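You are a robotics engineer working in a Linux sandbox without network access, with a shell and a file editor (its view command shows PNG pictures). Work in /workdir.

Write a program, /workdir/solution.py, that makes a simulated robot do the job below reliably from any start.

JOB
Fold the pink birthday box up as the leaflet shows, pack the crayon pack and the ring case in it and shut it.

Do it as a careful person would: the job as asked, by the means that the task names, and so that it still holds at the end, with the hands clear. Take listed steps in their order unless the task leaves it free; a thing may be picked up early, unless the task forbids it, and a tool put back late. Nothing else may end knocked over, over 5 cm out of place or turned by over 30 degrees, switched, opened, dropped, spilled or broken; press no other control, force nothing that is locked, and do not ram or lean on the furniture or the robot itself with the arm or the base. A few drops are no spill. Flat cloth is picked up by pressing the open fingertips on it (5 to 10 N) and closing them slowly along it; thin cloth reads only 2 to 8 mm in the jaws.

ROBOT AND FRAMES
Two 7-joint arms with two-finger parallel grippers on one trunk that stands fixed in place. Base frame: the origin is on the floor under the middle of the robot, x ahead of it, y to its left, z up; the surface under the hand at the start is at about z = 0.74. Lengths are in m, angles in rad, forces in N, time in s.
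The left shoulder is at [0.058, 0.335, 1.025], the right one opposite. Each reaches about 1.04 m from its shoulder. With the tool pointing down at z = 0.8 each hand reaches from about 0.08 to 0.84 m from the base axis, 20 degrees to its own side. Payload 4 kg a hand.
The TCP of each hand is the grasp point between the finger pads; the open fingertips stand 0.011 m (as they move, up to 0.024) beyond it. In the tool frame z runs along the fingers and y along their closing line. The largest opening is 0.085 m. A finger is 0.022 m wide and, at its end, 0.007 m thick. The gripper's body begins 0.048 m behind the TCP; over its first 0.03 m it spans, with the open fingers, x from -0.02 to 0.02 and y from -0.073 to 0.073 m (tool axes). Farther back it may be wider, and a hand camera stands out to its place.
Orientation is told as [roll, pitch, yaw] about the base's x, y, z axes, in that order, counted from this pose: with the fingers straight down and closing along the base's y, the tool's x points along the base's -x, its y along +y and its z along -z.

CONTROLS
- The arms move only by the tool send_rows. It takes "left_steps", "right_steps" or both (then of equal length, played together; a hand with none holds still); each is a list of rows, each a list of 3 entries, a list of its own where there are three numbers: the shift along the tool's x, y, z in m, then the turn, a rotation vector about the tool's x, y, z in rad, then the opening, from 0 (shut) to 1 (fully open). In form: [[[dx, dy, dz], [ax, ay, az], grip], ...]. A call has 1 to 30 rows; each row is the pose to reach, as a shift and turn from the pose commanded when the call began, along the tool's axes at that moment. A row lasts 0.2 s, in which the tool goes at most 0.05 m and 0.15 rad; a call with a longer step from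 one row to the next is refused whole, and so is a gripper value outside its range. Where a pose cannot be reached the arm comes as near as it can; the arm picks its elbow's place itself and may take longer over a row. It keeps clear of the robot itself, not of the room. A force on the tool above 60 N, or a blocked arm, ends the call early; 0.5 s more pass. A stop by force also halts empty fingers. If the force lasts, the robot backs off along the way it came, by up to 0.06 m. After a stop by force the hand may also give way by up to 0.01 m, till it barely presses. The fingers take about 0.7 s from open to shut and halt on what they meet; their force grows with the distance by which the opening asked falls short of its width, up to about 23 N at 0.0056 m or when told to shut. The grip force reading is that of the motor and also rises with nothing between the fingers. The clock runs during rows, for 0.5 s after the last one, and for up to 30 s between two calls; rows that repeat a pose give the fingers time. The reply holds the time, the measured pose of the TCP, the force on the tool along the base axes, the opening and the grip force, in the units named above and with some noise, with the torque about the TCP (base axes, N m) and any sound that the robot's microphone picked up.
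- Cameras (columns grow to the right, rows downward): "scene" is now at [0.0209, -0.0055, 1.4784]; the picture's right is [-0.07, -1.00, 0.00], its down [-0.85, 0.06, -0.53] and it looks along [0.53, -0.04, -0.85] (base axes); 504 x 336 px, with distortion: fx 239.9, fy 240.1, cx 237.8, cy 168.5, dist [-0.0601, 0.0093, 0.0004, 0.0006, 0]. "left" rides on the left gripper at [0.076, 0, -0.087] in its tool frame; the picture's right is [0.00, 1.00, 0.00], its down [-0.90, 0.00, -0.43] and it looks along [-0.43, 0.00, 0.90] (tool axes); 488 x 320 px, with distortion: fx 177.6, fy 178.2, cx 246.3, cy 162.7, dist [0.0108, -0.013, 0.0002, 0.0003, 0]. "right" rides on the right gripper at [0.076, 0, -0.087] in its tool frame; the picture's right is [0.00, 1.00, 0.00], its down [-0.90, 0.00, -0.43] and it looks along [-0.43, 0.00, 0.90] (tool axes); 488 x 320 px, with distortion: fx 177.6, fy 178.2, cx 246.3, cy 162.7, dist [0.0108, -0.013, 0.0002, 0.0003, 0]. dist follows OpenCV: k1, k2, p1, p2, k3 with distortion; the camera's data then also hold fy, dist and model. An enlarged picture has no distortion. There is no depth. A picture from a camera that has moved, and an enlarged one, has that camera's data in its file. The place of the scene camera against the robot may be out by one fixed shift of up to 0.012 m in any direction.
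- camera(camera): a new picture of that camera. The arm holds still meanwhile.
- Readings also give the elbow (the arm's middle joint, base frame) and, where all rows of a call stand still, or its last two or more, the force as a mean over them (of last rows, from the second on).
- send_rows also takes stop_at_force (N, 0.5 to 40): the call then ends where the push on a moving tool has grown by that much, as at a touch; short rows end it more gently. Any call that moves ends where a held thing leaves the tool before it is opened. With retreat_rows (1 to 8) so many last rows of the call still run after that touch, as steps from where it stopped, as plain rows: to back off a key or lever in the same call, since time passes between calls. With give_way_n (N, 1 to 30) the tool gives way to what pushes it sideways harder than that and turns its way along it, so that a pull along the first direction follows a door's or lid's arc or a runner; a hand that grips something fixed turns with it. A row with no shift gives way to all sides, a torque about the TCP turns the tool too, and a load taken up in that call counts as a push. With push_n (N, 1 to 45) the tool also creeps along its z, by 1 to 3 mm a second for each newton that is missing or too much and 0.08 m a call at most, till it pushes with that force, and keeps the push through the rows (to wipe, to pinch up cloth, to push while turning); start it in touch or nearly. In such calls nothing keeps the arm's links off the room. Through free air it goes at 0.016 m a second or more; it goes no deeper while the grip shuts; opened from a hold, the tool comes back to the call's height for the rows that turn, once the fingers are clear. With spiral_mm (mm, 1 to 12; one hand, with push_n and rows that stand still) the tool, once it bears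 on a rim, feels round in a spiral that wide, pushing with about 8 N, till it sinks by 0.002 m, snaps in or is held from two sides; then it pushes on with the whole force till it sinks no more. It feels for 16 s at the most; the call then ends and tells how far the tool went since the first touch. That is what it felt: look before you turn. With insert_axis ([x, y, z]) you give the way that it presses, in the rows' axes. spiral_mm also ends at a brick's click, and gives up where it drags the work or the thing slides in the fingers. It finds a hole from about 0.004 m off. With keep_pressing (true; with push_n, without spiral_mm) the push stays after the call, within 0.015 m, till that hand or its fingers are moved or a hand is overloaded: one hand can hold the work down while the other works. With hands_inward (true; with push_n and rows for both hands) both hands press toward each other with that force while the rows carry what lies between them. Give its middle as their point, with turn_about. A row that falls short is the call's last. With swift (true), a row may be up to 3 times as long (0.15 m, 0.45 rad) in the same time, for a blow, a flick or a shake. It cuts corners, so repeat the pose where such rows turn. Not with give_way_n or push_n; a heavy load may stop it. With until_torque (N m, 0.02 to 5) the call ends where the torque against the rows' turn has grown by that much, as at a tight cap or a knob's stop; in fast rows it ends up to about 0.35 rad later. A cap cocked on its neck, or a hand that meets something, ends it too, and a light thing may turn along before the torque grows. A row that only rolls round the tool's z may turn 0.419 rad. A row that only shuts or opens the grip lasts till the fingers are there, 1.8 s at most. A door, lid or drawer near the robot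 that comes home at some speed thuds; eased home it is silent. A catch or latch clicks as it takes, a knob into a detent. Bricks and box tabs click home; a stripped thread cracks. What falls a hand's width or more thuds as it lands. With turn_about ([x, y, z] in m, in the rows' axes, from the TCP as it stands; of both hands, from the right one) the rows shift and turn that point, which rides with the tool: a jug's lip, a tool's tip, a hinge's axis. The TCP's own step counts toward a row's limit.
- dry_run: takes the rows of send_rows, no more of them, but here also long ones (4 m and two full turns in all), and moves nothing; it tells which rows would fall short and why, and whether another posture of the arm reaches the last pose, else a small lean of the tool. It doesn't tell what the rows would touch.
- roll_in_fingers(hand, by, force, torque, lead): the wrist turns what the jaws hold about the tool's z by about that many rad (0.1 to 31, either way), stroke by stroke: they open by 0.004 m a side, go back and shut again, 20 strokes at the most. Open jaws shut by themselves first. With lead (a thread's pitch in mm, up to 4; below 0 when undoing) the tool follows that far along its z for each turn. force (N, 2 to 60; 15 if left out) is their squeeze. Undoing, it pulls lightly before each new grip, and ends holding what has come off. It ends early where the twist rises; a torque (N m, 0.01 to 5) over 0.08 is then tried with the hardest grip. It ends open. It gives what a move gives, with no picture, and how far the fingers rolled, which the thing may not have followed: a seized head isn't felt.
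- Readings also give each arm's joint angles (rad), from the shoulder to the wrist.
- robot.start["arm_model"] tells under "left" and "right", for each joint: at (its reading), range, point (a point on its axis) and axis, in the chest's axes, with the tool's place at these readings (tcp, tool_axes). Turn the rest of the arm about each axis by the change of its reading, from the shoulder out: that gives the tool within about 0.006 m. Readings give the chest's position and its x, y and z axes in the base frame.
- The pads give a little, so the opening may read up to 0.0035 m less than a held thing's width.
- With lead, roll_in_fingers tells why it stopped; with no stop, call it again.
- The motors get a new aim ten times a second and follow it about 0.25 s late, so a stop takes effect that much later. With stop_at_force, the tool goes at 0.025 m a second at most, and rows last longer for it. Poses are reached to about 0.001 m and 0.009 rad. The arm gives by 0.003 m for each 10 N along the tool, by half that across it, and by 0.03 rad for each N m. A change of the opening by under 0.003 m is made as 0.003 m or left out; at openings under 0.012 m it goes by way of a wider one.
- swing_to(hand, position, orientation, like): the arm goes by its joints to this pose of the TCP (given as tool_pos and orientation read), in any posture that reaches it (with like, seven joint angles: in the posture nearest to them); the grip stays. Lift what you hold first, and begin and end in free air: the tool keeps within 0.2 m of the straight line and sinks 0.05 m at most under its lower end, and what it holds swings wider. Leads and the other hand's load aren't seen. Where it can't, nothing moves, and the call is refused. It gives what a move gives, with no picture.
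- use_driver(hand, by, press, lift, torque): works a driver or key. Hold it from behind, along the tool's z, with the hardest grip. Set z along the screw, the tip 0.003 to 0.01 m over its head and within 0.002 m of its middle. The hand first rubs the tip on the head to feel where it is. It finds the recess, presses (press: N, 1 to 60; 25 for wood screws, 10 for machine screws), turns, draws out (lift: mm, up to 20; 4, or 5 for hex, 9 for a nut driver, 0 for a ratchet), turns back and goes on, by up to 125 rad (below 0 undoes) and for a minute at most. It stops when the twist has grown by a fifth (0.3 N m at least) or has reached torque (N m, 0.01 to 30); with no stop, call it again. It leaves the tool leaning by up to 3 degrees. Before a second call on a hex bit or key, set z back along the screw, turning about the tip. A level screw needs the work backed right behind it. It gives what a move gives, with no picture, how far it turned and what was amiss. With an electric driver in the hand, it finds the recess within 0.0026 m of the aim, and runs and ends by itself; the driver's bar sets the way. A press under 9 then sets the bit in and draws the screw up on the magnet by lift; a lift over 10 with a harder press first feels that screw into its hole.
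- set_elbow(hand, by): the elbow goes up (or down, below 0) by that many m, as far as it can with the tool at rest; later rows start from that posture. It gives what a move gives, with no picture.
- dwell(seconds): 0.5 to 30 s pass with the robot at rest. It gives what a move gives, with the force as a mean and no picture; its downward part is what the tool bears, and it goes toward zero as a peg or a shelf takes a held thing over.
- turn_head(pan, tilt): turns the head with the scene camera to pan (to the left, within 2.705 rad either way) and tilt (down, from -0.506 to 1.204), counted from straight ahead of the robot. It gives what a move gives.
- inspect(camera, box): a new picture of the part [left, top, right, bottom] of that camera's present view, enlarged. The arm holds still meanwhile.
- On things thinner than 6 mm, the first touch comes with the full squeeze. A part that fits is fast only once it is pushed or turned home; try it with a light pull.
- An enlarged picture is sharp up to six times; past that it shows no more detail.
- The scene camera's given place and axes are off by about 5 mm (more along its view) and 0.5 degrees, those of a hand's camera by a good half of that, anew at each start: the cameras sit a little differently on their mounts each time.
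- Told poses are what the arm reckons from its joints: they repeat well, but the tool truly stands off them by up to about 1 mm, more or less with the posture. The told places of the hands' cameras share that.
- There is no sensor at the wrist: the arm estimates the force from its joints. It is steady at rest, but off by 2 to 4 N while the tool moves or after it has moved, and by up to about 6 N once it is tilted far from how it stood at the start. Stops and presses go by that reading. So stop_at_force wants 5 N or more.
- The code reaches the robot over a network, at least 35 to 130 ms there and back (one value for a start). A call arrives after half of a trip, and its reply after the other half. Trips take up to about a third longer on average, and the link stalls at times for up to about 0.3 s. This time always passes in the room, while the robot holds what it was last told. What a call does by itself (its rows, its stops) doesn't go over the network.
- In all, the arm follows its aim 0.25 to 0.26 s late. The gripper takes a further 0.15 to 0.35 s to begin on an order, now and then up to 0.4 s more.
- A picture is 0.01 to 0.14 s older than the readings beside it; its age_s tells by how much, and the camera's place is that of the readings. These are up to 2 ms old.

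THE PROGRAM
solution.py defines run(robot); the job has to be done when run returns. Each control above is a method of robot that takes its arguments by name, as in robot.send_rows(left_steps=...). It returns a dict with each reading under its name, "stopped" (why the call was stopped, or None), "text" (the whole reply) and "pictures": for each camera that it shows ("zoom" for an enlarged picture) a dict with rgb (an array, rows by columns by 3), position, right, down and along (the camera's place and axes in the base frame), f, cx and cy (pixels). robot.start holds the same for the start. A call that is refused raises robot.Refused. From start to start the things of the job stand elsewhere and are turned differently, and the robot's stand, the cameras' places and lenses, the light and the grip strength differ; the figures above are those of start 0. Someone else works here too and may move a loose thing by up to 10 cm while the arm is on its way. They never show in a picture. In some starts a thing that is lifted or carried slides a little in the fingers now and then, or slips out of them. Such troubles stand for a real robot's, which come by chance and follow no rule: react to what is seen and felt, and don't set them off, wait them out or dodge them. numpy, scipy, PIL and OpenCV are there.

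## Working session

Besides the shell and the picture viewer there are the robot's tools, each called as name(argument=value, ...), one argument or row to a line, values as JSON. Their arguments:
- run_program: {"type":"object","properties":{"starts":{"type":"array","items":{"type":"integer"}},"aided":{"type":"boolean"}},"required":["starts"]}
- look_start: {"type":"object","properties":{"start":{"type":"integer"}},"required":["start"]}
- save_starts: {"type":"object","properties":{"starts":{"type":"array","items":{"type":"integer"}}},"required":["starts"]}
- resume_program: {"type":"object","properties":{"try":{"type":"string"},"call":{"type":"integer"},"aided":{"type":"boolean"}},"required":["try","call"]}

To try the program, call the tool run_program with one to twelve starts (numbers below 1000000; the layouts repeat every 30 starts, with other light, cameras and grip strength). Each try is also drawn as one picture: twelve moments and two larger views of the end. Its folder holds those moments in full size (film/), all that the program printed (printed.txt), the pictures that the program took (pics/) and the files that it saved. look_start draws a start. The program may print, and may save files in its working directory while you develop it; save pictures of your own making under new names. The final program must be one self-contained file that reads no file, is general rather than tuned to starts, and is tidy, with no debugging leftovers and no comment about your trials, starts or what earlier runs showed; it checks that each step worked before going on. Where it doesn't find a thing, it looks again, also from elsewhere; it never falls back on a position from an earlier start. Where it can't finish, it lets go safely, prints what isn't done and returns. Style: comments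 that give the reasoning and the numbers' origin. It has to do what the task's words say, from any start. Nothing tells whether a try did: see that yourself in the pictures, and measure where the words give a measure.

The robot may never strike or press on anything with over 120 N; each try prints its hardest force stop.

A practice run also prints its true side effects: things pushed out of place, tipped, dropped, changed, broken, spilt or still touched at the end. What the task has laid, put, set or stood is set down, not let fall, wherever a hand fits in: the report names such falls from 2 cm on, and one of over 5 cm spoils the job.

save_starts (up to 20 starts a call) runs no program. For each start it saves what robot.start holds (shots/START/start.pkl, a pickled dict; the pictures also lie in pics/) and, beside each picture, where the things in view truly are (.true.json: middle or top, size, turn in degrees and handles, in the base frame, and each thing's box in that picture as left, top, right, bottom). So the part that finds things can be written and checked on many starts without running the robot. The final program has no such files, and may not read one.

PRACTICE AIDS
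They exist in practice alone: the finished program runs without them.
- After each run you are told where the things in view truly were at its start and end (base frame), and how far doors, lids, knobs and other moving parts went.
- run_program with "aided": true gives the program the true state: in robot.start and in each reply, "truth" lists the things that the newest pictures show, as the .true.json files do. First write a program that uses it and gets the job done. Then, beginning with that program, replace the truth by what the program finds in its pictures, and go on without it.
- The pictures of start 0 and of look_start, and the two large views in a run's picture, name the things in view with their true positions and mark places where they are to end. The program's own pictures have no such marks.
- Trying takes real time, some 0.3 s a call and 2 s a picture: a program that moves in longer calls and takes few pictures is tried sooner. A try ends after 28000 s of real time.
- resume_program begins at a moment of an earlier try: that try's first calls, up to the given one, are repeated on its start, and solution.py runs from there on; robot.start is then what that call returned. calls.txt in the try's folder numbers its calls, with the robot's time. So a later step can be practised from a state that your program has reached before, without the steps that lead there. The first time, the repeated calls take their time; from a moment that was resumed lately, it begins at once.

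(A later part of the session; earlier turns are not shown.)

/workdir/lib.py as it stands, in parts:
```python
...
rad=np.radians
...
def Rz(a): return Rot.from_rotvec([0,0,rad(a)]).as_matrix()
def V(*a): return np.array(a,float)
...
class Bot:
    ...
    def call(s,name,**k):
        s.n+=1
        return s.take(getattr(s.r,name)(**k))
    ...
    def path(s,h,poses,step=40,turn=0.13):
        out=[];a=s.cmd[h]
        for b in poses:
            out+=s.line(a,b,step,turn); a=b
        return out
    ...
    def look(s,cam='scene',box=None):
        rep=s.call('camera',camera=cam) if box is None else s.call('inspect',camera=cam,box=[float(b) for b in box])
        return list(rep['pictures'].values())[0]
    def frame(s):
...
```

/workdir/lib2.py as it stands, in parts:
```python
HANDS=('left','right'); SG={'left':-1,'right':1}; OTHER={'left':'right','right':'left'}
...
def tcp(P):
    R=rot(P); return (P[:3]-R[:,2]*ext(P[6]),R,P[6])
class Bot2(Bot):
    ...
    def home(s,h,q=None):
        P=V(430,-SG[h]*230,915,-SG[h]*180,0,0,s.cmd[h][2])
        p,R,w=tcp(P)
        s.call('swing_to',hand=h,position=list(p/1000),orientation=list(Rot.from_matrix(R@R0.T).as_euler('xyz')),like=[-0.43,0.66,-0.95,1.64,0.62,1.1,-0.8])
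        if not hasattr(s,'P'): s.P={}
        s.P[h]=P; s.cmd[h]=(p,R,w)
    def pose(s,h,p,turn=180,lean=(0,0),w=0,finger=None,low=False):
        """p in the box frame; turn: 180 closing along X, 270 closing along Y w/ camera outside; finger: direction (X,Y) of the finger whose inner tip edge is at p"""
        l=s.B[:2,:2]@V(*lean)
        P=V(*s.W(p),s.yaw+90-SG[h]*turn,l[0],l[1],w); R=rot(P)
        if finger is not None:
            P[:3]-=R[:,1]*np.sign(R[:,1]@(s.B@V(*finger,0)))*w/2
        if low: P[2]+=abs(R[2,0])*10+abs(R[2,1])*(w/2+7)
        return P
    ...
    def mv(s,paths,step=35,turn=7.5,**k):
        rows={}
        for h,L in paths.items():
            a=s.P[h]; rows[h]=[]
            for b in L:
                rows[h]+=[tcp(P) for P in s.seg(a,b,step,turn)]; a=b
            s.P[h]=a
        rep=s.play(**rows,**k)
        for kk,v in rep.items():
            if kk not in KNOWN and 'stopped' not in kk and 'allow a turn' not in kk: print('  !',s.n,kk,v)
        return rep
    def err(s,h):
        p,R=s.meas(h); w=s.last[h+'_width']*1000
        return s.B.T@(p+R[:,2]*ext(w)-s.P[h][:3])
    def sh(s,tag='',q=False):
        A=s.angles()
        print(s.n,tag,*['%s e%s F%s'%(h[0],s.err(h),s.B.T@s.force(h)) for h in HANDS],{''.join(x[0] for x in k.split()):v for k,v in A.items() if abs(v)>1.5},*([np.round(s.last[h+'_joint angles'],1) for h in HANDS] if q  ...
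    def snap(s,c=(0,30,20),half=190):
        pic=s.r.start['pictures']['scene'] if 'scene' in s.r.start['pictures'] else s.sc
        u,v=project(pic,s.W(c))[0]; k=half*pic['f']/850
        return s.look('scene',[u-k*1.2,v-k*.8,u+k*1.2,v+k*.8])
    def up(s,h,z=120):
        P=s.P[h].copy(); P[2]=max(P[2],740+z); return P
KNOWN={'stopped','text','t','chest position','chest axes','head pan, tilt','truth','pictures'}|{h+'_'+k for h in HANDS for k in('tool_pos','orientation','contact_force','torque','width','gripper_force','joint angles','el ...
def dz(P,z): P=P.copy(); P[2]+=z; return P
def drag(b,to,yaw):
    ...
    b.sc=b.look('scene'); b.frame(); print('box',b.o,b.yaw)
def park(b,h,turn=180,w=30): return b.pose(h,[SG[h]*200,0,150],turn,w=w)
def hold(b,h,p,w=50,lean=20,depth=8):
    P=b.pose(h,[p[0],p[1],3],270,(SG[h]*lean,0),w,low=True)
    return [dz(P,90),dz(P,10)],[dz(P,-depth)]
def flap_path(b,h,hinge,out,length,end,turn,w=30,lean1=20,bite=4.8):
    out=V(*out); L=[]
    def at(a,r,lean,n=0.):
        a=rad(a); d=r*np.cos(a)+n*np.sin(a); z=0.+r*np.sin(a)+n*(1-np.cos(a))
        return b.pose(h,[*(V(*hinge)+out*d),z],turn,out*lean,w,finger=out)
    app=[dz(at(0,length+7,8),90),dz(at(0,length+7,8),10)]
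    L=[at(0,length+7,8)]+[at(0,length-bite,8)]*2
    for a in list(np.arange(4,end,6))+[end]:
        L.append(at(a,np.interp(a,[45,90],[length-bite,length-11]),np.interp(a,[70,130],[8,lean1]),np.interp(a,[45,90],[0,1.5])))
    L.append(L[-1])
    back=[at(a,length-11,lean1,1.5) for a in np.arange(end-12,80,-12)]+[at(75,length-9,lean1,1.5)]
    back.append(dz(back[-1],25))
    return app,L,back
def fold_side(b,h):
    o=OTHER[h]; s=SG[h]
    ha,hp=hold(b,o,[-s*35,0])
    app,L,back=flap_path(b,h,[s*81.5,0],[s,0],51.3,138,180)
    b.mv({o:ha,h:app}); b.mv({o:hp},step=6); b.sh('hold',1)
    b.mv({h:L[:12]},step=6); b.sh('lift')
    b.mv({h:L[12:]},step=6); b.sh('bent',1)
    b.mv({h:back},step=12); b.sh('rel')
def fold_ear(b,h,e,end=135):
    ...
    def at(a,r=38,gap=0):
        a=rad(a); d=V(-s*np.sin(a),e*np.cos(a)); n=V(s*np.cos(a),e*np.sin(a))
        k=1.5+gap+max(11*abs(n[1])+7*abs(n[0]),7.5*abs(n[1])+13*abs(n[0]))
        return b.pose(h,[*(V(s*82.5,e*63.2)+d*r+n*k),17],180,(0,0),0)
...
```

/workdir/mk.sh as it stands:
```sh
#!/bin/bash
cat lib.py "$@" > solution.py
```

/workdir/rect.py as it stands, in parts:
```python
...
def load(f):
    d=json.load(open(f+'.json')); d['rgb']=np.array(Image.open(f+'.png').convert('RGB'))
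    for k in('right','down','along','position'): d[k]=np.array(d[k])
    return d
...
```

resume_program(
  try="010_start26",
  call=3,
  aided=true,
)

```text
start 26: the program ran to its end; ended at 47 s after 19 calls; force stops 0; side effects: none; picture: runs/011_start26/film.png
truly, at the start (base frame, m): pink birthday box middle [0.537, 0.013, 0.742], turned -95.0 degrees; crayon pack middle [0.508, -0.294, 0.748], turned 164.0 degrees; pink birthday box inside top [0.538, 0.013, 0.743], turned -95.0 degrees; ring case middle [0.579, 0.247, 0.753], turned 128.0 degrees; pink birthday box right side middle [0.527, -0.093, 0.742], turned to -0.0 degrees (shut 90.0, open 0.0); pink birthday box right front ear middle [0.435, -0.085, 0.742], turned to -0.0 degrees (shut 90.0, open 0.0); pink birthday box right back ear middle [0.619, -0.101, 0.742], turned to -0.0 degrees (shut 90.0, open 0.0); pink birthday box left front ear middle [0.454, 0.128, 0.742], turned to -0.0 degrees (shut 90.0, open 0.0); pink birthday box left side middle [0.546, 0.12, 0.742], turned to -0.0 degrees (shut 90.0, open 0.0); pink birthday box left back ear middle [0.638, 0.112, 0.742], turned to -0.0 degrees (shut 90.0, open 0.0); pink birthday box right lid wing middle [0.71, -0.099, 0.742], turned to -0.0 degrees (shut 90.0, open 0.0); pink birthday box front wall middle [0.445, 0.022, 0.742], turned to -0.1 degrees (shut 90.0, open 0.0); pink birthday box back wall middle [0.629, 0.005, 0.742], turned to -0.0 degrees (shut 90.0, open 0.0); pink birthday box wall top middle [0.416, 0.024, 0.742], turned to -0.0 degrees (shut 90.0, open 0.0); pink birthday box inner wall middle [0.388, 0.027, 0.742], turned to 0.0 degrees (shut 90.0, open 0.0); pink birthday box lid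 middle [0.715, -0.003, 0.742], turned to 0.1 degrees (shut 90.0, open 0.0)
truly, at the end (base frame, m): pink birthday box middle [0.479, 0.008, 0.742], turned -95.0 degrees; crayon pack middle [0.508, -0.294, 0.748], turned 164.0 degrees; pink birthday box inside top [0.481, 0.008, 0.743], turned -95.0 degrees; ring case middle [0.579, 0.247, 0.753], turned 128.0 degrees; pink birthday box back wall middle [0.571, 0.0, 0.742], turned to 0.0 degrees (shut 90.0, open 0.0); pink birthday box right side middle [0.47, -0.098, 0.742], turned to 0.3 degrees (shut 90.0, open 0.0); pink birthday box right back ear middle [0.561, -0.106, 0.742], turned to 0.3 degrees (shut 90.0, open 0.0); pink birthday box left side middle [0.489, 0.115, 0.742], turned to 0.4 degrees (shut 90.0, open 0.0); pink birthday box front wall middle [0.387, 0.016, 0.742], turned to 0.2 degrees (shut 90.0, open 0.0); pink birthday box left back ear middle [0.58, 0.107, 0.742], turned to 0.3 degrees (shut 90.0, open 0.0); pink birthday box lid middle [0.658, -0.007, 0.742], turned to -0.0 degrees (shut 90.0, open 0.0); pink birthday box wall top middle [0.359, 0.019, 0.742], turned to -0.0 degrees (shut 90.0, open 0.0); pink birthday box right front ear middle [0.378, -0.09, 0.742], turned to 0.4 degrees (shut 90.0, open 0.0); pink birthday box right lid wing middle [0.653, -0.103, 0.742], turned to 0.1 degrees (shut 90.0, open 0.0); pink birthday box left front ear middle [0.397, 0.123, 0.742], turned to 0.3 degrees (shut 90.0, open 0.0); pink birthday box left lid wing middle [0.669, 0.088, 0.742], turned to 0.1 degrees (shut 90.0, open 0.0)
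truly, parts that move: pink birthday box right side turns from 90 (shut) to 0 (open) degrees: -0 at the start, -0 to 0.3 on the way, 0.3 at the end; pink birthday box right front ear turns from 90 (shut) to 0 (open) degrees: -0 at the start, -0 to 0.5 on the way, 0.4 at the end; pink birthday box right back ear turns from 90 (shut) to 0 (open) degrees: -0 at the start, -0 to 0.3 on the way, 0.3 at the end; pink birthday box left front ear turns from 90 (shut) to 0 (open) degrees: -0 at the start, -0 to 0.3 on the way, 0.3 at the end; pink birthday box left side turns from 90 (shut) to 0 (open) degrees: -0 at the start, -0 to 0.5 on the way, 0.4 at the end; pink birthday box left back ear turns from 90 (shut) to 0 (open) degrees: -0 at the start, -0 to 0.3 on the way, 0.3 at the end; pink birthday box right lid wing turns from 90 (shut) to 0 (open) degrees: -0 at the start, -0 to 0.1 on the way, 0.1 at the end; pink birthday box front wall turns from 90 (shut) to 0 (open) degrees: -0.1 at the start, -0.1 to 0.3 on the way, 0.2 at the end
3 press l e[ 0.4 -0.1  0.3] F[-0.6 -1.3  0. ] r e[-2.   0.5  9.2] F[0.3 0.2 9. ] {}
4 dragged l e[0.3 0.2 0.1] F[-0.7 -1.4 -0.2] r e[-1.3  4.4  7.9] F[ 3.1  6.4 10.7] {}
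   moved [ -0.1 -32.1   0. ] 0.6978590815428731 of (0, -40, 0)
7 press l e[0.3 0.1 0.2] F[-0.9 -1.6  0.2] r e[-0.3  0.4  8.6] F[ 4.1 -0.1 14.5] {}
STOP 8 stopped in row 4 (right hand): the held thing left the tool; the commanded pose is now the
9 dragged l e[0.4 0.3 0.1] F[-0.8 -1.7  0.3] r e[-0.6  4.6  9. ] F[ 2.1  5.1 11.8] {}
   moved [ -1.2 -22.2   0. ] -1.0805993447449964 of (0, -30, 0)
12 press l e[0.4 0.2 0.2] F[-0.6 -1.3  0.5] r e[-1.   0.2  8.9] F[ 4.5 -1.7 15.4] {}
13 dragged l e[ 0.4 -0.   0.2] F[-0.9 -0.8  0.4] r e[1.7 0.4 8.2] F[ 5.5 -2.8 13.9] {}
   moved [-1.1  0.9  0. ] 0.5607844578738082 of (0, 0, 20)
16 press l e[0.3 0.1 0.3] F[-0.6 -1.2  0.5] r e[-0.7 -0.1  9. ] F[ 4.8 -3.2 15.5] {}
17 dragged l e[0.3 0.2 0.2] F[-0.5 -1.   0.8] r e[-3.8  1.   8.4] F[-0.   1.7 10.7] {}
   moved [11.   0.9  0. ] 0.0 of (25, 0, 0)
STOP 18 stopped in row 1 (right hand): the held thing left the tool; the commanded pose is now the
```

```bash
cd /workdir; python3 - <<'EOF'
s=open('lib2.py').read()
s=s.replace("L=[at(0,length+7,8)]+[at(0,length-bite,8)]*2","L=[at(0,length+7,8)]*3+[at(0,length-bite,8)]*3")
s=s.replace("b.mv({h:L[:12]},step=6); b.sh('lift')\n    b.mv({h:L[12:]},step=6)","b.mv({h:L[:6]},step=6); b.sh('bite')\n    b.mv({h:L[6:13]},step=6); b.sh('lift')\n    b.mv({h:L[13:]},step=8)")
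s=s.replace("P=s.P[h].copy(); P[2]=max(P[2],740+z); return P","P=s.P[h].copy(); P[2]=max(P[2],740+z); return P\n    def letgo(s,h):\n        P=s.P[h].copy(); P[6]+=4; return [P,dz(P,4),dz(P,100)]")
s=s.replace("def park(b,h,turn=180,w=30): return b.pose(h,[SG[h]*200,0,150],turn,w=w)","def park(b,h,turn=180,w=30): return b.pose(h,[SG[h]*140,0,110],turn,w=w)")
s=s.replace("{''.join(x[0] for x in k.split()):v for k,v in A.items() if abs(v)>1.5}","' '.join('%s=%.0f'%(''.join(x[0] for x in k.split()),v) for k,v in sorted(A.items()) if abs(v)>1.5)")
open('lib2.py','w').write(s)
EOF
cat > e6.py <<'EOF'
def run(robot):
    b=Bot2(robot); b.frame()
    b.call('turn_head',pan=0,tilt=1.03)
    for h in HANDS: b.home(h)
    b.sc=b.look('scene'); b.frame(); print(b.o,b.yaw)
    for h in ('right','left'):
        fold_side(b,h); o=OTHER[h]
        if h=='left': break
        b.mv({o:b.letgo(o)+[park(b,o,180)],h:[b.up(h,100),park(b,h,270)]}); b.frame(); print(b.o,b.yaw)
    b.frame(); print(b.o,b.yaw)
    for e in(-1,1): fold_ear(b,'left',e)
    b.snap()
    b.mv({'left':[b.up('left',100),park(b,'left',270)],'right':b.letgo('right')+[park(b,'right',180,0)]}); b.frame(); print(b.o,b.yaw)
    ha,hp=hold(b,'left',[-35,0],w=40)
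    b.mv({'left':ha+hp},step=15)
    for e in(-1,1): fold_ear(b,'right',e)
    b.mv({'right':[b.up('right',100),park(b,'right',270)],'left':b.letgo('left')+[park(b,'left',270)]}); b.frame(); print(b.o,b.yaw)
    b.snap(); b.sh()
EOF
./mk.sh lib2.py e6.py
```

```text
(no output)
```

run_program(
  starts=[21],
  aided=true,
)

```text
start 21: the program ran to its end; ended at 105 s after 34 calls; force stops 0; side effects: none; picture: runs/012_start21/film.png
truly, at the start (base frame, m): pink birthday box middle [0.436, 0.011, 0.741], turned -81.0 degrees; crayon pack middle [0.588, -0.187, 0.748], turned 174.0 degrees; pink birthday box inside top [0.438, 0.012, 0.743], turned -81.0 degrees; ring case middle [0.516, 0.233, 0.753], turned -3.0 degrees; pink birthday box right side middle [0.453, -0.094, 0.741], turned to -0.0 degrees (shut 90.0, open 0.0); pink birthday box right front ear middle [0.362, -0.109, 0.741], turned to -0.0 degrees (shut 90.0, open 0.0); pink birthday box left side middle [0.42, 0.117, 0.741], turned to -0.0 degrees (shut 90.0, open 0.0); pink birthday box right back ear middle [0.544, -0.08, 0.741], turned to 0.0 degrees (shut 90.0, open 0.0); pink birthday box left back ear middle [0.51, 0.132, 0.741], turned to 0.0 degrees (shut 90.0, open 0.0); pink birthday box left front ear middle [0.328, 0.103, 0.741], turned to -0.0 degrees (shut 90.0, open 0.0); pink birthday box front wall middle [0.345, -0.003, 0.741], turned to -0.0 degrees (shut 90.0, open 0.0); pink birthday box wall top middle [0.317, -0.008, 0.741], turned to -0.0 degrees (shut 90.0, open 0.0); pink birthday box back wall middle [0.528, 0.026, 0.741], turned to -0.0 degrees (shut 90.0, open 0.0); pink birthday box inner wall middle [0.289, -0.012, 0.741],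 turned to -0.0 degrees (shut 90.0, open 0.0); pink birthday box right lid wing middle [0.632, -0.055, 0.741], turned to 0.0 degrees (shut 90.0, open 0.0); pink birthday box left lid wing middle [0.601, 0.135, 0.741], turned to 0.0 degrees (shut 90.0, open 0.0)
truly, at the end (base frame, m): pink birthday box middle [0.427, -0.002, 0.741], turned -87.0 degrees; crayon pack middle [0.588, -0.187, 0.748], turned 174.0 degrees; pink birthday box inside top [0.429, -0.002, 0.743], turned -87.0 degrees; ring case middle [0.516, 0.233, 0.753], turned -3.0 degrees; pink birthday box left side middle [0.422, 0.09, 0.765], turned to 64.2 degrees (shut 90.0, open 0.0); pink birthday box right side middle [0.434, -0.109, 0.742], turned to 0.3 degrees (shut 90.0, open 0.0); pink birthday box left back ear middle [0.497, 0.07, 0.776], turned to 69.9 degrees (shut 90.0, open 0.0); pink birthday box left front ear middle [0.348, 0.062, 0.776], turned to 64.8 degrees (shut 90.0, open 0.0); pink birthday box right front ear middle [0.341, -0.114, 0.742], turned to 0.1 degrees (shut 90.0, open 0.0); pink birthday box right back ear middle [0.525, -0.104, 0.742], turned to 0.4 degrees (shut 90.0, open 0.0); pink birthday box front wall middle [0.335, -0.007, 0.742], turned to 0.0 degrees (shut 90.0, open 0.0); pink birthday box back wall middle [0.52, 0.003, 0.742], turned to 0.0 degrees (shut 90.0, open 0.0); pink birthday box wall top middle [0.306, -0.009, 0.742], turned to 0.0 degrees (shut 90.0, open 0.0); pink birthday box left lid wing middle [0.604, 0.104, 0.742], turned to 0.0 degrees (shut 90.0, open 0.0); pink birthday box right lid wing middle [0.615, -0.088, 0.742], turned to 0.0 degrees (shut 90.0, open 0.0); pink birthday box inner wall middle [0.278, -0.011, 0.742], turned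 to -0.0 degrees (shut 90.0, open 0.0)
truly, parts that move: pink birthday box right side turns from 90 (shut) to 0 (open) degrees: -0 at the start, -0 to 0.4 on the way, 0.3 at the end; pink birthday box right front ear turns from 90 (shut) to 0 (open) degrees: -0 at the start, -0 to 0.1 on the way, 0.1 at the end; pink birthday box left side turns from 90 (shut) to 0 (open) degrees: -0 at the start, -0 to 134.4 on the way, 64.2 at the end; pink birthday box right back ear turns from 90 (shut) to 0 (open) degrees: 0 at the start, 0 to 0.4 on the way, 0.4 at the end; pink birthday box left back ear turns from 90 (shut) to 0 (open) degrees: 0 at the start, -2.8 to 137.5 on the way, 69.9 at the end; pink birthday box left front ear turns from 90 (shut) to 0 (open) degrees: -0 at the start, -0.4 to 129.5 on the way, 64.8 at the end; pink birthday box front wall turns from 90 (shut) to 0 (open) degrees: -0 at the start, -0 to -0 on the way, 0 at the end; pink birthday box wall top turns from 90 (shut) to 0 (open) degrees: -0 at the start, -0 to -0 on the way, 0 at the end
[436.  11. 740.] -81.17362904577209
6 hold l e[0.1 0.2 7.8] F[-4.4 -3.2 18.7] r e[ 0.2 -0.2  0.2] F[ 0.1 -0.   0.5]  [ 0.2  0.8 -0.4  2.  -0.1  0.2 -2. ] [-0.   0.8 -0.6  1.9  0.6  0.6 -0.8]
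  ! 7 left_mean force [-3.86, 3.89, 18.54]
  ! 7 right_mean force [1.12, -3.18, 2.22]
7 bite l e[0.2 0.2 7.6] F[-4.4 -3.2 18.5] r e[2.8 0.2 0.2] F[3.3 0.6 2.1] 
8 lift l e[0.2 0.2 7.6] F[-4.3 -3.2 18.6] r e[ 0.  -0.1  0.2] F[-0.8 -0.5  0.6] 
9 bent l e[0.2 0.3 7.6] F[-4.3 -3.1 18.6] r e[-0.4 -0.5  0.1] F[-0.1 -1.2  1.3]  [ 0.2  0.8 -0.4  2.  -0.1  0.2 -2. ] [-0.1  0.9 -0.8  1.8  0.5  0.5 -0.7]
10 rel l e[0.2 0.3 7.6] F[-4.4 -3.2 18.8] r e[ 0.4 -0.1  0.4] F[-1.1 -0.  -0.1] 
[436.  11. 740.] -81.17362904577209
13 hold l e[ 0.1 -0.5  0.1] F[-0.7 -0.5  1.1] r e[0.1 0.4 7.4] F[ 2.3 -3.7 16.4]  [ 0.   0.7 -0.5  2.1  0.5  0.4 -1.1] [ 0.2  0.8 -0.5  1.9 -0.   0.4 -1.9]
  ! 14 left_mean force [-1.92, 6.76, 2.45]
  ! 14 right_mean force [-3.32, -2.89, 16.32]
14 bite l e[-3.9  0.3  0.4] F[-6.9 -0.9  2. ] r e[0.  0.4 7.4] F[ 2.4 -3.7 16.3] 
15 lift l e[-4.8 -0.3 -0.8] F[-8.8  0.1  2.2] r e[0.3 0.3 7.4] F[ 2.7 -4.1 17.1] ls=34
16 bent l e[-0.3  0.2  1.7] F[-3.2 -0.2  3.7] r e[0.3 0.4 7.4] F[ 2.6 -4.  17.1] ls=134 [ 0.   0.7 -0.6  2.   0.4  0.3 -1. ] [ 0.2  0.8 -0.5  1.9 -0.   0.4 -1.9]
17 rel l e[-0.4  0.1  0.8] F[ 0.2 -0.6  0.6] r e[0.3 0.4 7.4] F[ 2.4 -3.8 17. ] ls=68
[437.  11. 740.] -81.17362904577209
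19 ear l e[ 0.1 -0.2  0.5] F[-0.3 -2.   0.2] r e[0.3 0.6 7.4] F[ 2.4 -3.8 17.1] lfe=130 ls=72
20 rel l e[ 0.2 -0.5  0.9] F[-0.7 -1.8  0.2] r e[0.2 0.6 7.4] F[ 2.5 -3.9 17.4] lfe=66 ls=66
22 ear l e[-0.2  0.2  0.4] F[-1.  -0.   0.2] r e[-0.8 -1.8  7.2] F[ 0.7 -4.8 17.1] lbe=138 lfe=65 ls=66
23 rel l e[-0.   0.2  0.5] F[-1.9 -1.1  0.1] r e[-0.8 -1.7  7.2] F[ 0.8 -4.7 17. ] lbe=70 lfe=65 ls=64
[427.  -2. 740.] -86.82016988013578
28 ear l e[ 0.7 -0.3  7.8] F[-2.2 -2.3 17.9] r e[ 0.3 -0.  -0. ] F[-0.5 -0.4  0. ] lbe=70 lfe=65 ls=64
29 rel l e[ 0.7 -0.3  7.7] F[-2.3 -2.3 18. ] r e[-0.1  0.3  0.1] F[0.  0.5 0.3] lbe=70 lfe=65 ls=64
31 ear l e[ 0.7 -0.2  7.7] F[-2.2 -2.1 17.9] r e[-0.3 -0.   0.6] F[-1.   0.7  0.5] lbe=70 lfe=65 ls=64
32 rel l e[ 0.8 -0.2  7.7] F[-2.2 -2.2 17.8] r e[ 0.3 -0.5  0.5] F[-1.3 -0.  -1.2] lbe=70 lfe=65 ls=64
[427.  -2. 740.] -86.83963837395433
34  l e[-0.  -0.3  0.6] F[-0.8 -0.9  0.4] r e[ 0.1 -0.1  0.7] F[-0.7  0.4  0.8] lbe=70 lfe=65 ls=64
```

```bash
cd /workdir; sed -n 14,18p runs/012_start21/calls.txt; tail -3 runs/011_start26/calls.txt; sed -i "s/and 'allow a turn' not in kk/and 'allow a turn' not in kk and 'mean' not in kk/" lib2.py; cat > e8.py <<'EOF'
def run(robot):
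    import os; print(os.getcwd(),os.listdir('.'),os.path.exists('/workdir/lib.py'))
    b=Bot2(robot); b.o=V(436,11,740); b.yaw=-81.17; b.B=Rz(b.yaw)
    h='left'; s=-1
    ha,hp=hold(b,'right',[35,0])
    app,L,back=flap_path(b,h,[s*81.5,0],[s,0],51.3,138,180)
    b.P={'right':hp[-1],'left':L[-1]}; b.cmd={k:tcp(v) for k,v in b.P.items()}
    b.look('scene')
    for t in (1,0,3,10):
        if t: b.call('dwell',seconds=t)
        b.sh('held %d'%t)
        b.mv({h:back[:-1]+[L[15]]},step=20); b.sh('rel')
        if t==10: b.call('dwell',seconds=5); b.sh('later')
        else: b.mv({h:back[:-1][::-1]+[L[-1]]},step=20)
EOF
./mk.sh lib2.py e8.py
```

```text
14 48.6 s send_rows
15 50.5 s send_rows
16 54.6 s send_rows
17 56.8 s send_rows
18 58.9 s send_rows
20 44.9 s send_rows
21 45.8 s send_rows
22 46.6 s send_rows
```

resume_program(
  try="012_start21",
  call=16,
  aided=true,
)

```text
start 21: the program ran to its end; ended at 90 s after 12 calls; force stops 0; side effects: party box is still touched; picture: runs/013_start21/film.png
truly, at the start (base frame, m): pink birthday box middle [0.436, 0.011, 0.741], turned -81.0 degrees; crayon pack middle [0.588, -0.187, 0.748], turned 174.0 degrees; pink birthday box inside top [0.438, 0.012, 0.743], turned -81.0 degrees; ring case middle [0.516, 0.233, 0.753], turned -3.0 degrees; pink birthday box right side middle [0.453, -0.094, 0.741], turned to -0.0 degrees (shut 90.0, open 0.0); pink birthday box right front ear middle [0.362, -0.109, 0.741], turned to -0.0 degrees (shut 90.0, open 0.0); pink birthday box left side middle [0.42, 0.117, 0.741], turned to -0.0 degrees (shut 90.0, open 0.0); pink birthday box right back ear middle [0.544, -0.08, 0.741], turned to 0.0 degrees (shut 90.0, open 0.0); pink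 birthday box left back ear middle [0.51, 0.132, 0.741], turned to 0.0 degrees (shut 90.0, open 0.0); pink birthday box left front ear middle [0.328, 0.103, 0.741], turned to -0.0 degrees (shut 90.0, open 0.0); pink birthday box front wall middle [0.345, -0.003, 0.741], turned to -0.0 degrees (shut 90.0, open 0.0); pink birthday box wall top middle [0.317, -0.008, 0.741], turned to -0.0 degrees (shut 90.0, open 0.0); pink birthday box back wall middle [0.528, 0.026, 0.741], turned to -0.0 degrees (shut 90.0, open 0.0); pink birthday box inner wall middle [0.289, -0.012, 0.741], turned to -0.0 degrees (shut 90.0, open 0.0); pink birthday box right lid wing middle [0.632, -0.055, 0.741], turned to 0.0 degrees (shut 90.0, open 0.0); pink birthday box left lid wing middle [0.601, 0.135, 0.741], turned to 0.0 degrees (shut 90.0, open 0.0)
truly, at the end (base frame, m): pink birthday box middle [0.437, 0.011, 0.741], turned -81.0 degrees; crayon pack middle [0.588, -0.187, 0.748], turned 174.0 degrees; pink birthday box inside top [0.438, 0.012, 0.743], turned -81.0 degrees; ring case middle [0.516, 0.233, 0.753], turned -3.0 degrees; pink birthday box left side middle [0.423, 0.096, 0.767], turned to 79.9 degrees (shut 90.0, open 0.0); pink birthday box right side middle [0.454, -0.095, 0.742], turned to 0.1 degrees (shut 90.0, open 0.0); pink birthday box left front ear middle [0.332, 0.082, 0.766], turned to -1.3 degrees (shut 90.0, open 0.0); pink birthday box left back ear middle [0.514, 0.111, 0.766], turned to -1.3 degrees (shut 90.0, open 0.0); pink birthday box front wall middle [0.346, -0.003, 0.741], turned to 0.0 degrees (shut 90.0, open 0.0); pink birthday box back wall middle [0.528, 0.026, 0.741], turned to 0.0 degrees (shut 90.0, open 0.0); pink birthday box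 right front ear middle [0.362, -0.109, 0.742], turned to 0.0 degrees (shut 90.0, open 0.0); pink birthday box right back ear middle [0.544, -0.08, 0.742], turned to 0.1 degrees (shut 90.0, open 0.0); pink birthday box wall top middle [0.317, -0.008, 0.742], turned to -0.0 degrees (shut 90.0, open 0.0); pink birthday box inner wall middle [0.289, -0.012, 0.742], turned to -0.0 degrees (shut 90.0, open 0.0); pink birthday box lid middle [0.614, 0.04, 0.742], turned to -0.0 degrees (shut 90.0, open 0.0); pink birthday box right lid wing middle [0.632, -0.055, 0.742], turned to 0.0 degrees (shut 90.0, open 0.0)
truly, parts that move: pink birthday box right side turns from 90 (shut) to 0 (open) degrees: -0 at the start, -0 to 0.1 on the way, 0.1 at the end; pink birthday box right front ear turns from 90 (shut) to 0 (open) degrees: -0 at the start, -0 to -0 on the way, 0 at the end; pink birthday box left side turns from 90 (shut) to 0 (open) degrees: -0 at the start, -0 to 135.1 on the way, 79.9 at the end; pink birthday box right back ear turns from 90 (shut) to 0 (open) degrees: 0 at the start, 0 to 0.1 on the way, 0.1 at the end; pink birthday box left back ear turns from 90 (shut) to 0 (open) degrees: 0 at the start, -1.4 to 0 on the way, -1.3 at the end; pink birthday box left front ear turns from 90 (shut) to 0 (open) degrees: -0 at the start, -1.4 to -0 on the way, -1.3 at the end; pink birthday box front wall turns from 90 (shut) to 0 (open) degrees: -0 at the start, -0 to -0 on the way, 0 at the end; pink birthday box wall top turns from 90 (shut) to 0 (open) degrees: -0 at the start, -0 to -0 on the way, -0 at the end
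/workdir/runs/013_start21 ['.link', 'solution.py', 'printed.txt'] True
2 held 1 l e[-0.3  0.1  1.5] F[-3.1 -0.2  3.6] r e[0.1 0.4 7.3] F[ 2.6 -3.9 17.1] ls=134
3 rel l e[-0.3  0.  -0.5] F[-0.3 -1.6  0.8] r e[0.1 0.5 7.3] F[ 2.3 -3.9 17. ] ls=73
4 held 0 l e[-0.6 -0.3  0.7] F[-3.5 -1.8  2.7] r e[0.1 0.5 7.3] F[ 2.4 -3.8 17. ] ls=135
5 rel l e[-0.5 -0.   0. ] F[-1.  -1.   1.3] r e[0.1 0.5 7.3] F[ 2.2 -3.9 17.1] ls=75
7 held 3 l e[-0.8 -0.   1.1] F[-1.9  0.2  3.3] r e[0.1 0.5 7.3] F[ 2.4 -3.8 17.2] ls=135
8 rel l e[ 0.  -0.  -0.3] F[-0.8 -1.1  0.1] r e[0.  0.6 7.3] F[ 2.3 -3.7 16.7] ls=78
10 held 10 l e[-0.8 -0.2  1. ] F[-2.2 -1.3  2.5] r e[-0.   0.6  7.3] F[ 2.2 -3.6 17. ] ls=135
11 rel l e[-0.1 -0.5  0.3] F[-1.  -1.1  1.5] r e[-0.   0.6  7.3] F[ 2.  -3.5 17. ] ls=80
12 later l e[-0.  -0.4  0.3] F[-1.1 -0.9  1.5] r e[-0.1  0.7  7.3] F[ 1.9 -3.5 17. ] ls=80
```

```bash
cd /workdir; python3 - <<'EOF'
s=open('lib2.py').read()
a=s.index("def hold(")
s=s[:a]+'''def hold(b,h,p,w=50,lean=20,depth=10):
    P=b.pose(h,[p[0],p[1],3],270,(SG[h]*lean,0),w,low=True)
    return [dz(P,90),dz(P,10)],[dz(P,-depth)]
def resume(robot,run,n):
    b=Bot2(robot); b.n=n
    b.P,b.cmd,b.o,b.yaw,b.sc=pickle.load(open('/workdir/runs/%s/state.pkl'%run,'rb'))[n]; b.B=Rz(b.yaw)
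    return b
def fold_flap(b,h,hinge,out,length,end,turn,holdpose,bite=6.0,wait=4,lean1=20,back_to=75,inset=11):
    out=V(*out); o=OTHER[h]
    def at(a,r,lean,w,n=0.,z0=0.):
        a=rad(a); d=r*np.cos(a)+n*np.sin(a); z=z0+r*np.sin(a)+n*(1-np.cos(a))
        return b.pose(h,[*(V(*hinge)+out*d),z],turn,out*lean,w,finger=out)
    A=at(0,length+7,3.5,85,z0=-1.2)
    if holdpose:
        b.mv({o:holdpose[0],h:[dz(A,90),dz(A,12)]}); b.mv({o:holdpose[1],h:[A,A]},step=7)
    else:
        b.mv({h:[dz(A,90),dz(A,12),dz(A,6),A,A]})
    b.mv({h:[at(0,length-bite,3.5,85,z0=-1.2)]},step=5); b.sh('bite')
    L=[at(a,length-bite,3.5,85) for a in (2,5,9,14,20,27,35,43)]
    b.mv({h:L},step=8); b.sh('lift')
    L=[at(a,np.interp(a,[43,90],[length-bite,length-inset]),np.interp(a,[60,130],[3.5,lean1]),np.interp(a,[65,100],[85,30]),np.interp(a,[45,90],[0,1.5])) for a in list(np.arange(52,end,9))+[end]]
    b.mv({h:L+[L[-1]]*int(wait*5)},step=12); b.sh('bent')
    back=[at(a,length-inset,lean1,30,1.5) for a in np.arange(end-20,back_to+5,-20)]+[at(back_to,length-inset+2,lean1,30,1.5)]
    b.mv({h:back+[dz(back[-1],30)]},step=20); b.sh('rel')
def fold_side(b,h):
    s=SG[h]
    fold_flap(b,h,[s*81.5,0],[s,0],51.3,141,180,hold(b,OTHER[h],[-s*35,0]))
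def fold_ear(b,h,e,end=138,fine=False):
    s=SG[h]; L=[]
    def at(a,r=38,gap=0):
        a=rad(a); d=V(-s*np.sin(a),e*np.cos(a)); n=V(s*np.cos(a),e*np.sin(a))
        k=1.5+gap+max(11*abs(n[1])+7*abs(n[0]),7.5*abs(n[1])+13*abs(n[0]))
        return b.pose(h,[*(V(s*82.5,e*63.2)+d*r+n*k),17],180,(0,0),0)
    b.mv({h:[b.up(h,70),dz(at(0,gap=35),53),at(0,gap=35)]})
    if fine:
        for a in range(0,end,20):
            b.mv({h:[at(a-10),at(a)] if a else [at(a)]},step=10); b.sh(a); print('    ',b.T['box']['centre'],b.T['box']['yaw'])
    b.mv({h:[at(a) for a in ([] if fine else list(range(0,end,12)))+[end]*15]},step=12); b.sh('ear')
    b.mv({h:[at(a) for a in range(end-20,70,-20)]+[at(65),dz(at(65),53)]},step=20); b.sh('rel')
'''
s=s.replace("""        for kk,v in rep.items():""","""        s.save()
        for kk,v in rep.items():""")
s=s.replace("    def err(s,h):","""    def save(s):
        if not hasattr(s,'log'): s.log={}
        sc={k:v for k,v in s.sc.items() if k!='rgb'} if hasattr(s,'sc') else None
        s.log[s.n]=(dict(s.P),dict(s.cmd),s.o,s.yaw,sc); pickle.dump(s.log,open('state.pkl','wb'))
    def err(s,h):""")
s=s.replace("pic=s.r.start['pictures']['scene'] if 'scene' in s.r.start['pictures'] else s.sc","pic=s.sc")
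open('lib2.py','w').write(s)
EOF
cat > front.py <<'EOF'
def chain(t1,t2,r,n=0.):
    "Y,z of the point at r along the inner wall and n off its outer face side"
    d=lambda a:V(-np.cos(rad(a)),np.sin(rad(a)))
    a=t1+t2
    return V(-66.5,1.5)+51.1*d(t1)+6.8*d(t1+t2/2)+r*d(a)+n*V(-np.sin(rad(a)),-np.cos(rad(a)))
def front1(b,h='right',X=10):
    o=OTHER[h]; out=V(0,-1); hp=hold(b,o,[SG[o]*35,15],w=40)
    def at(t1,t2,r,w=85,n=1.5,lean=3.5,z0=0):
        y,z=chain(t1,t2,r,n)
        return b.pose(h,[X,y,z+z0],270,out*lean,w,finger=out)
    A=at(0,0,48.6+7,z0=-1.2)
    b.mv({o:hp[0],h:[dz(A,90),dz(A,12)]}); b.mv({o:hp[1],h:[A,A]},step=7)
    b.mv({h:[at(0,0,42.6,z0=-1.2)]},step=5); b.sh('bite',1)
    b.mv({h:[at(0,a,42.6) for a in (2,5,9,14,20,27,35,43)]},step=8); b.sh('lift')
    for t in ((0,60,40,85),(15,62,38,85),(30,65,38,60),(50,65,38,40),(70,65,38,30),(90,70,38,30),(90,90,38,30),(90,110,38,30)):
        b.mv({h:[at(*t)]},step=10); b.sh(t)
    b.snap()
EOF
cat > e6.py <<'EOF'
def run(robot):
    b=Bot2(robot); b.frame()
    b.call('turn_head',pan=0,tilt=1.03)
    for h in HANDS: b.home(h)
    b.sc=b.look('scene'); b.frame(); print(b.o,b.yaw)
    for h in ('right','left'):
        fold_side(b,h); o=OTHER[h]
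        if h=='left': break
        b.mv({o:b.letgo(o)+[park(b,o,180)],h:[b.up(h,100),park(b,h,270)]}); b.frame(); print(b.o,b.yaw)
    b.frame(); print(b.o,b.yaw)
    for e in(-1,1): fold_ear(b,'left',e,fine=e>0)
    b.mv({'left':[b.up('left',100),park(b,'left',270)],'right':b.letgo('right')+[park(b,'right',180,0)]}); b.frame(); print(b.o,b.yaw)
    ha,hp=hold(b,'left',[-35,0],w=40)
    b.mv({'left':ha+hp},step=15)
    for e in(-1,1): fold_ear(b,'right',e)
    b.mv({'right':[b.up('right',100),park(b,'right',270)],'left':b.letgo('left')}); b.frame(); print(b.o,b.yaw)
    b.snap(); b.sh()
    front1(b)
EOF
./mk.sh lib2.py front.py e6.py
```

```text
(no output)
```

run_program(
  starts=[21],
  aided=true,
)

```text
start 21: the program ran to its end; ended at 135 s after 55 calls; force stops 0; side effects: party box is still touched; picture: runs/014_start21/film.png
truly, at the start (base frame, m): pink birthday box middle [0.436, 0.011, 0.741], turned -81.0 degrees; crayon pack middle [0.588, -0.187, 0.748], turned 174.0 degrees; pink birthday box inside top [0.438, 0.012, 0.743], turned -81.0 degrees; ring case middle [0.516, 0.233, 0.753], turned -3.0 degrees; pink birthday box right side middle [0.453, -0.094, 0.741], turned to -0.0 degrees (shut 90.0, open 0.0); pink birthday box right front ear middle [0.362, -0.109, 0.741], turned to -0.0 degrees (shut 90.0, open 0.0); pink birthday box left side middle [0.42, 0.117, 0.741], turned to -0.0 degrees (shut 90.0, open 0.0); pink birthday box right back ear middle [0.544, -0.08, 0.741], turned to 0.0 degrees (shut 90.0, open 0.0); pink birthday box left back ear middle [0.51, 0.132, 0.741], turned to 0.0 degrees (shut 90.0, open 0.0); pink birthday box left front ear middle [0.328, 0.103, 0.741], turned to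 -0.0 degrees (shut 90.0, open 0.0); pink birthday box front wall middle [0.345, -0.003, 0.741], turned to -0.0 degrees (shut 90.0, open 0.0); pink birthday box wall top middle [0.317, -0.008, 0.741], turned to -0.0 degrees (shut 90.0, open 0.0); pink birthday box back wall middle [0.528, 0.026, 0.741], turned to -0.0 degrees (shut 90.0, open 0.0); pink birthday box inner wall middle [0.289, -0.012, 0.741], turned to -0.0 degrees (shut 90.0, open 0.0); pink birthday box right lid wing middle [0.632, -0.055, 0.741], turned to 0.0 degrees (shut 90.0, open 0.0); pink birthday box left lid wing middle [0.601, 0.135, 0.741], turned to 0.0 degrees (shut 90.0, open 0.0)
truly, at the end (base frame, m): pink birthday box middle [0.441, 0.012, 0.741], turned -80.0 degrees; crayon pack middle [0.588, -0.187, 0.748], turned 174.0 degrees; pink birthday box inside top [0.443, 0.012, 0.743], turned -80.0 degrees; ring case middle [0.516, 0.233, 0.753], turned -3.0 degrees; pink birthday box left side middle [0.426, 0.098, 0.766], turned to 76.8 degrees (shut 90.0, open 0.0); pink birthday box left back ear middle [0.501, 0.083, 0.772], turned to 73.3 degrees (shut 90.0, open 0.0); pink birthday box right front ear middle [0.38, -0.06, 0.773], turned to 73.1 degrees (shut 90.0, open 0.0); pink birthday box left front ear middle [0.36, 0.059, 0.773], turned to 73.6 degrees (shut 90.0, open 0.0); pink birthday box right side middle [0.455, -0.075, 0.766], turned to 76.0 degrees (shut 90.0, open 0.0); pink birthday box back wall middle [0.532, 0.027, 0.741], turned to 0.1 degrees (shut 90.0, open 0.0); pink birthday box front wall middle [0.35, -0.004, 0.742], turned to 0.0 degrees (shut 90.0, open 0.0); pink birthday box right back ear middle [0.521, -0.037, 0.773], turned to 74.1 degrees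 (shut 90.0, open 0.0); pink birthday box wall top middle [0.321, -0.009, 0.742], turned to 9.1 degrees (shut 90.0, open 0.0); pink birthday box inner wall middle [0.294, -0.013, 0.749], turned to 5.8 degrees (shut 90.0, open 0.0); pink birthday box lid middle [0.618, 0.042, 0.742], turned to -0.0 degrees (shut 90.0, open 0.0); pink birthday box left lid wing middle [0.605, 0.137, 0.742], turned to 0.0 degrees (shut 90.0, open 0.0)
truly, parts that move: pink birthday box right side turns from 90 (shut) to 0 (open) degrees: -0 at the start, -0 to 135.9 on the way, 76 at the end; pink birthday box right front ear turns from 90 (shut) to 0 (open) degrees: -0 at the start, -2.8 to 131.6 on the way, 73.1 at the end; pink birthday box left side turns from 90 (shut) to 0 (open) degrees: -0 at the start, -0 to 136.9 on the way, 76.8 at the end; pink birthday box right back ear turns from 90 (shut) to 0 (open) degrees: 0 at the start, -2.8 to 133.1 on the way, 74.1 at the end; pink birthday box left back ear turns from 90 (shut) to 0 (open) degrees: 0 at the start, -4.7 to 131.8 on the way, 73.3 at the end; pink birthday box left front ear turns from 90 (shut) to 0 (open) degrees: -0 at the start, -4.7 to 132.5 on the way, 73.6 at the end; pink birthday box front wall turns from 90 (shut) to 0 (open) degrees: -0 at the start, -0 to 5.8 on the way, 0 at the end; pink birthday box wall top turns from 90 (shut) to 0 (open) degrees: -0 at the start, -0 to 25.2 on the way, 9.1 at the end
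81.0
30 120 l e[ 0.3 -0.6 -0.2] F[-0.1 -0.2  1.5] r e[-0.3  1.5  9.5] F[ 2.  -3.3 20.4] lbe=118 lfe=74 ls=83 rs=78
     [0.437, 0.012, 0.741] -81.0
31 ear l e[-0.  -0.2 -0.2] F[-0.3  0.   1.2] r e[-0.3  1.5  9.5] F[ 2.1 -3.5 20.6] lbe=132 lfe=74 ls=78 rs=78
32 rel l e[-0.3 -0.2  0.5] F[-0.8 -1.6 -0.5] r e[-0.3  1.5  9.5] F[ 2.  -3.4 20.6] lbe=73 lfe=74 ls=77 rs=78
[437.  12. 740.] -80.82646455771805
36 ear l e[0.9 0.1 9.4] F[-3.9 -2.  21.6] r e[-0.5  0.2  0.7] F[-0.6  0.6  0.8] lbe=73 lfe=74 ls=77 rfe=132 rs=78
37 rel l e[0.9 0.1 9.4] F[-3.9 -1.9 21.5] r e[-0.1  0.1 -0.2] F[-0.8 -0.5 -0.3] lbe=73 lfe=74 ls=77 rfe=73 rs=76
39 ear l e[1.  0.2 9.4] F[-3.7 -2.  21.6] r e[-0.4 -0.5  0.3] F[0.2 2.  2.1] lbe=73 lfe=74 ls=77 rbe=133 rfe=73 rs=79
40 rel l e[1.  0.3 9.4] F[-3.7 -1.9 21.5] r e[-0.4  0.1  0.7] F[-0.3  0.6 -0.5] lbe=73 lfe=74 ls=77 rbe=74 rfe=73 rs=76
[437.  11. 740.] -80.82646455771805
42  l e[ 0.4 -0.5 -0.1] F[-0.1 -1.8 -0.4] r e[ 0.3 -0.1 -0.2] F[-0.4  1.1 -0.5] lbe=73 lfe=74 ls=77 rbe=74 rfe=73 rs=76
45 bite l e[1.1 0.5 9.6] F[-1.1 -2.8 19.5] r e[-0.  -5.   0.3] F[-0.7 -7.5  7. ] lbe=73 lfe=74 ls=77 rbe=74 rfe=73 rs=76 [ 0.2  0.8 -0.4  2.  -0.2  0.2 -2. ] [ 0.8  0.7 -0.1  2.1  0.3  0.4 -2.6]
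46 lift l e[1.1 1.8 9.6] F[-2.3 -1.6 18.9] r e[ 1.6 -6.4 -1.7] F[ 0.5 -8.7  2.6] fw=6 iw=12 lbe=73 lfe=74 ls=77 rbe=74 rfe=73 rs=76 wt=12
47 (0, 60, 40, 85) l e[1.3 2.7 9.5] F[-3.4 -0.7 18.7] r e[ 1.7 -6.  -0.1] F[ 1.9 -9.9  5.3] iw=23 lbe=73 lfe=74 ls=77 rbe=74 rfe=73 rs=76 wt=25
48 (15, 62, 38, 85) l e[1.3 2.7 9.5] F[-3.4 -1.1 18.5] r e[ 0.  -0.2 -0.2] F[-0.8  0.2  0.1] iw=6 lbe=73 lfe=74 ls=77 rbe=74 rfe=73 rs=76 wt=9
49 (30, 65, 38, 60) l e[1.3 2.7 9.5] F[-3.5 -1.1 18.6] r e[-0.2 -0.   0.4] F[-1.5  1.  -0.8] iw=6 lbe=73 lfe=74 ls=77 rbe=74 rfe=73 rs=76 wt=9
50 (50, 65, 38, 40) l e[1.3 2.7 9.5] F[-3.4 -1.  18.4] r e[0.  0.1 0.4] F[-0.5 -0.6  0.3] iw=6 lbe=73 lfe=74 ls=77 rbe=74 rfe=73 rs=76 wt=9
51 (70, 65, 38, 30) l e[1.3 2.7 9.5] F[-3.4 -1.1 18.7] r e[-0.1 -0.3 -0.4] F[-1.4 -1.6  1. ] iw=6 lbe=73 lfe=74 ls=77 rbe=74 rfe=73 rs=76 wt=9
52 (90, 70, 38, 30) l e[1.3 2.7 9.5] F[-3.4 -1.1 18.6] r e[-0.5 -0.3 -0.6] F[-0.7  0.1  1.1] iw=6 lbe=73 lfe=74 ls=77 rbe=74 rfe=73 rs=76 wt=9
53 (90, 90, 38, 30) l e[1.4 2.7 9.5] F[-3.4 -1.1 18.5] r e[-1.  -0.4  0.5] F[-0.7 -0.1  1.2] iw=6 lbe=73 lfe=74 ls=77 rbe=74 rfe=73 rs=76 wt=9
54 (90, 110, 38, 30) l e[1.4 2.7 9.5] F[-3.4 -1.  18.4] r e[-0.1 -0.  -0.7] F[-0.3  0.2  1.4] iw=6 lbe=73 lfe=74 ls=77 rbe=74 rfe=73 rs=76 wt=9
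```

```bash
cd /workdir; head -c 2500 runs/014_start21/printed.txt
```

```text
[436.  11. 740.] -81.17362904577209
7 bite l e[0.4 0.5 9.6] F[-3.7 -1.8 22.1] r e[ 3.8 -0.1  0.6] F[5.9 0.1 3.3] 
8 lift l e[0.4 0.5 9.6] F[-3.9 -1.9 22.2] r e[ 5.4 -0.2 -0.3] F[8.2 1.1 1.4] rs=37
10 bent l e[0.4 0.5 9.6] F[-3.7 -1.8 22.1] r e[ 0.1 -0.1  2.3] F[ 1.7 -0.1  4.9] rbe=-3 rfe=-3 rs=136
11 rel l e[0.4 0.5 9.6] F[-3.6 -1.9 22.2] r e[ 0.4 -0.5  0.1] F[-1.4 -0.5  0.8] rs=78
[436.  11. 740.] -81.17362904577209
15 bite l e[-5.3 -0.7  0.9] F[-8.7  0.1  4.3] r e[-0.1  1.1  9.5] F[ 2.5 -3.6 20.1] rs=78
16 lift l e[-6.8 -0.8 -1.1] F[-9.7 -1.   1.8] r e[-0.   1.   9.5] F[ 2.8 -3.6 20.2] ls=37 rs=78
18 bent l e[-0.5  0.   2.1] F[-4.4 -0.2  4. ] r e[-0.   1.2  9.5] F[ 2.7 -3.8 20.7] lbe=-5 lfe=-5 ls=137 rs=78
19 rel l e[-0.4  0.3  0.8] F[-1.3  0.1  0.1] r e[-0.   1.2  9.5] F[ 2.6 -3.9 20.8] ls=78 rs=78
[437.  11. 740.] -81.17362904577209
21 ear l e[-0.   0.1  0.3] F[ 0.4 -2.5  1.6] r e[-0.1  1.4  9.5] F[ 2.4 -3.7 20.7] lfe=132 ls=79 rs=78
22 rel l e[-0.  -0.5  0.5] F[-0.8 -0.9 -0.8] r e[-0.2  1.4  9.5] F[ 2.4 -3.7 20.8] lfe=74 ls=76 rs=78
24 0 l e[ 0.3 -0.4 -0.1] F[-1.1 -1.3  1.4] r e[-0.2  1.4  9.5] F[ 2.1 -3.6 20.6] lbe=6 lfe=74 ls=87 rs=78
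     [0.437, 0.012, 0.741] -81.0
25 20 l e[-0.1 -0.1  0.3] F[-2.9 -1.2  0. ] r e[-0.2  1.4  9.5] F[ 2.3 -3.5 20.7] lbe=17 lfe=74 ls=92 rs=78
     [0.437, 0.012, 0.741] -81.0
26 40 l e[ 0.  -0.2  0.5] F[-2.1 -0.4  1.2] r e[-0.2  1.4  9.5] F[ 2.2 -3.6 20.6] lbe=38 lfe=74 ls=92 rs=78
     [0.437, 0.012, 0.741] -81.0
27 60 l e[0.2 0.  0.1] F[-2.4 -0.7  0.1] r e[-0.2  1.5  9.5] F[ 2.2 -3.5 20.5] lbe=58 lfe=74 ls=92 rs=78
     [0.437, 0.012, 0.741] -81.0
28 80 l e[ 0.1 -0.5  0.6] F[-1.1  0.1  0.5] r e[-0.2  1.5  9.5] F[ 2.1 -3.6 20.6] lbe=80 lfe=74 ls=90 rs=78
     [0.437, 0.012, 0.741] -81.0
29 100 l e[ 0.6 -0.3  0.4] F[-1.   0.6  1.3] r e[-0.3  1.5  9.5] F[ 2.2 -3.5 20.7] lbe=99 lfe=74 ls=86 rs=78
     [0.437, 0.012, 0.741] -81.0
30 120 l e[ 0.3 -0.6 -0.2] F[-0.1 -0.2  1.5] r e[-0.3  1.5  9.5] F[ 2.  -3.3 20.4] lbe=118 lfe=74 ls=83 rs=78
     [0.437, 0.012, 0.741] -81.0
31 ear l e[-0.  -0.2 -0.2] F[-0.3  0.   1.2] r e[-0.3  1.5  9.5] F[ 2.1 -3.5 20.6] lbe=132 lfe=74 ls=78 rs=78
32 rel l e[-0.3 -0.2  0.5] F[-0.8 -1.6 -0.5] r e[-0.3  1.5  9.5] F[ 2.  -3.4 20.6] lbe=73 lfe=74 ls=77 rs=78
[437.  12. 740.] -80.82646455771805
36 ear l e[0.9 0.1 9.4] F[-3.9 -2.  21.6] r e[-0.5  0.2  0.7] F[-0.6  0.6  0.8] lbe=73 lfe=74 ls=77 rfe=132 rs=78
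37 rel l e[0.9 0.1 9.4] F[-3.9 -1.9 21.5] r e[-0.1  0.1 -0.2] F[-0.8 -0.5 -0.3] lbe=73 lfe=7
```

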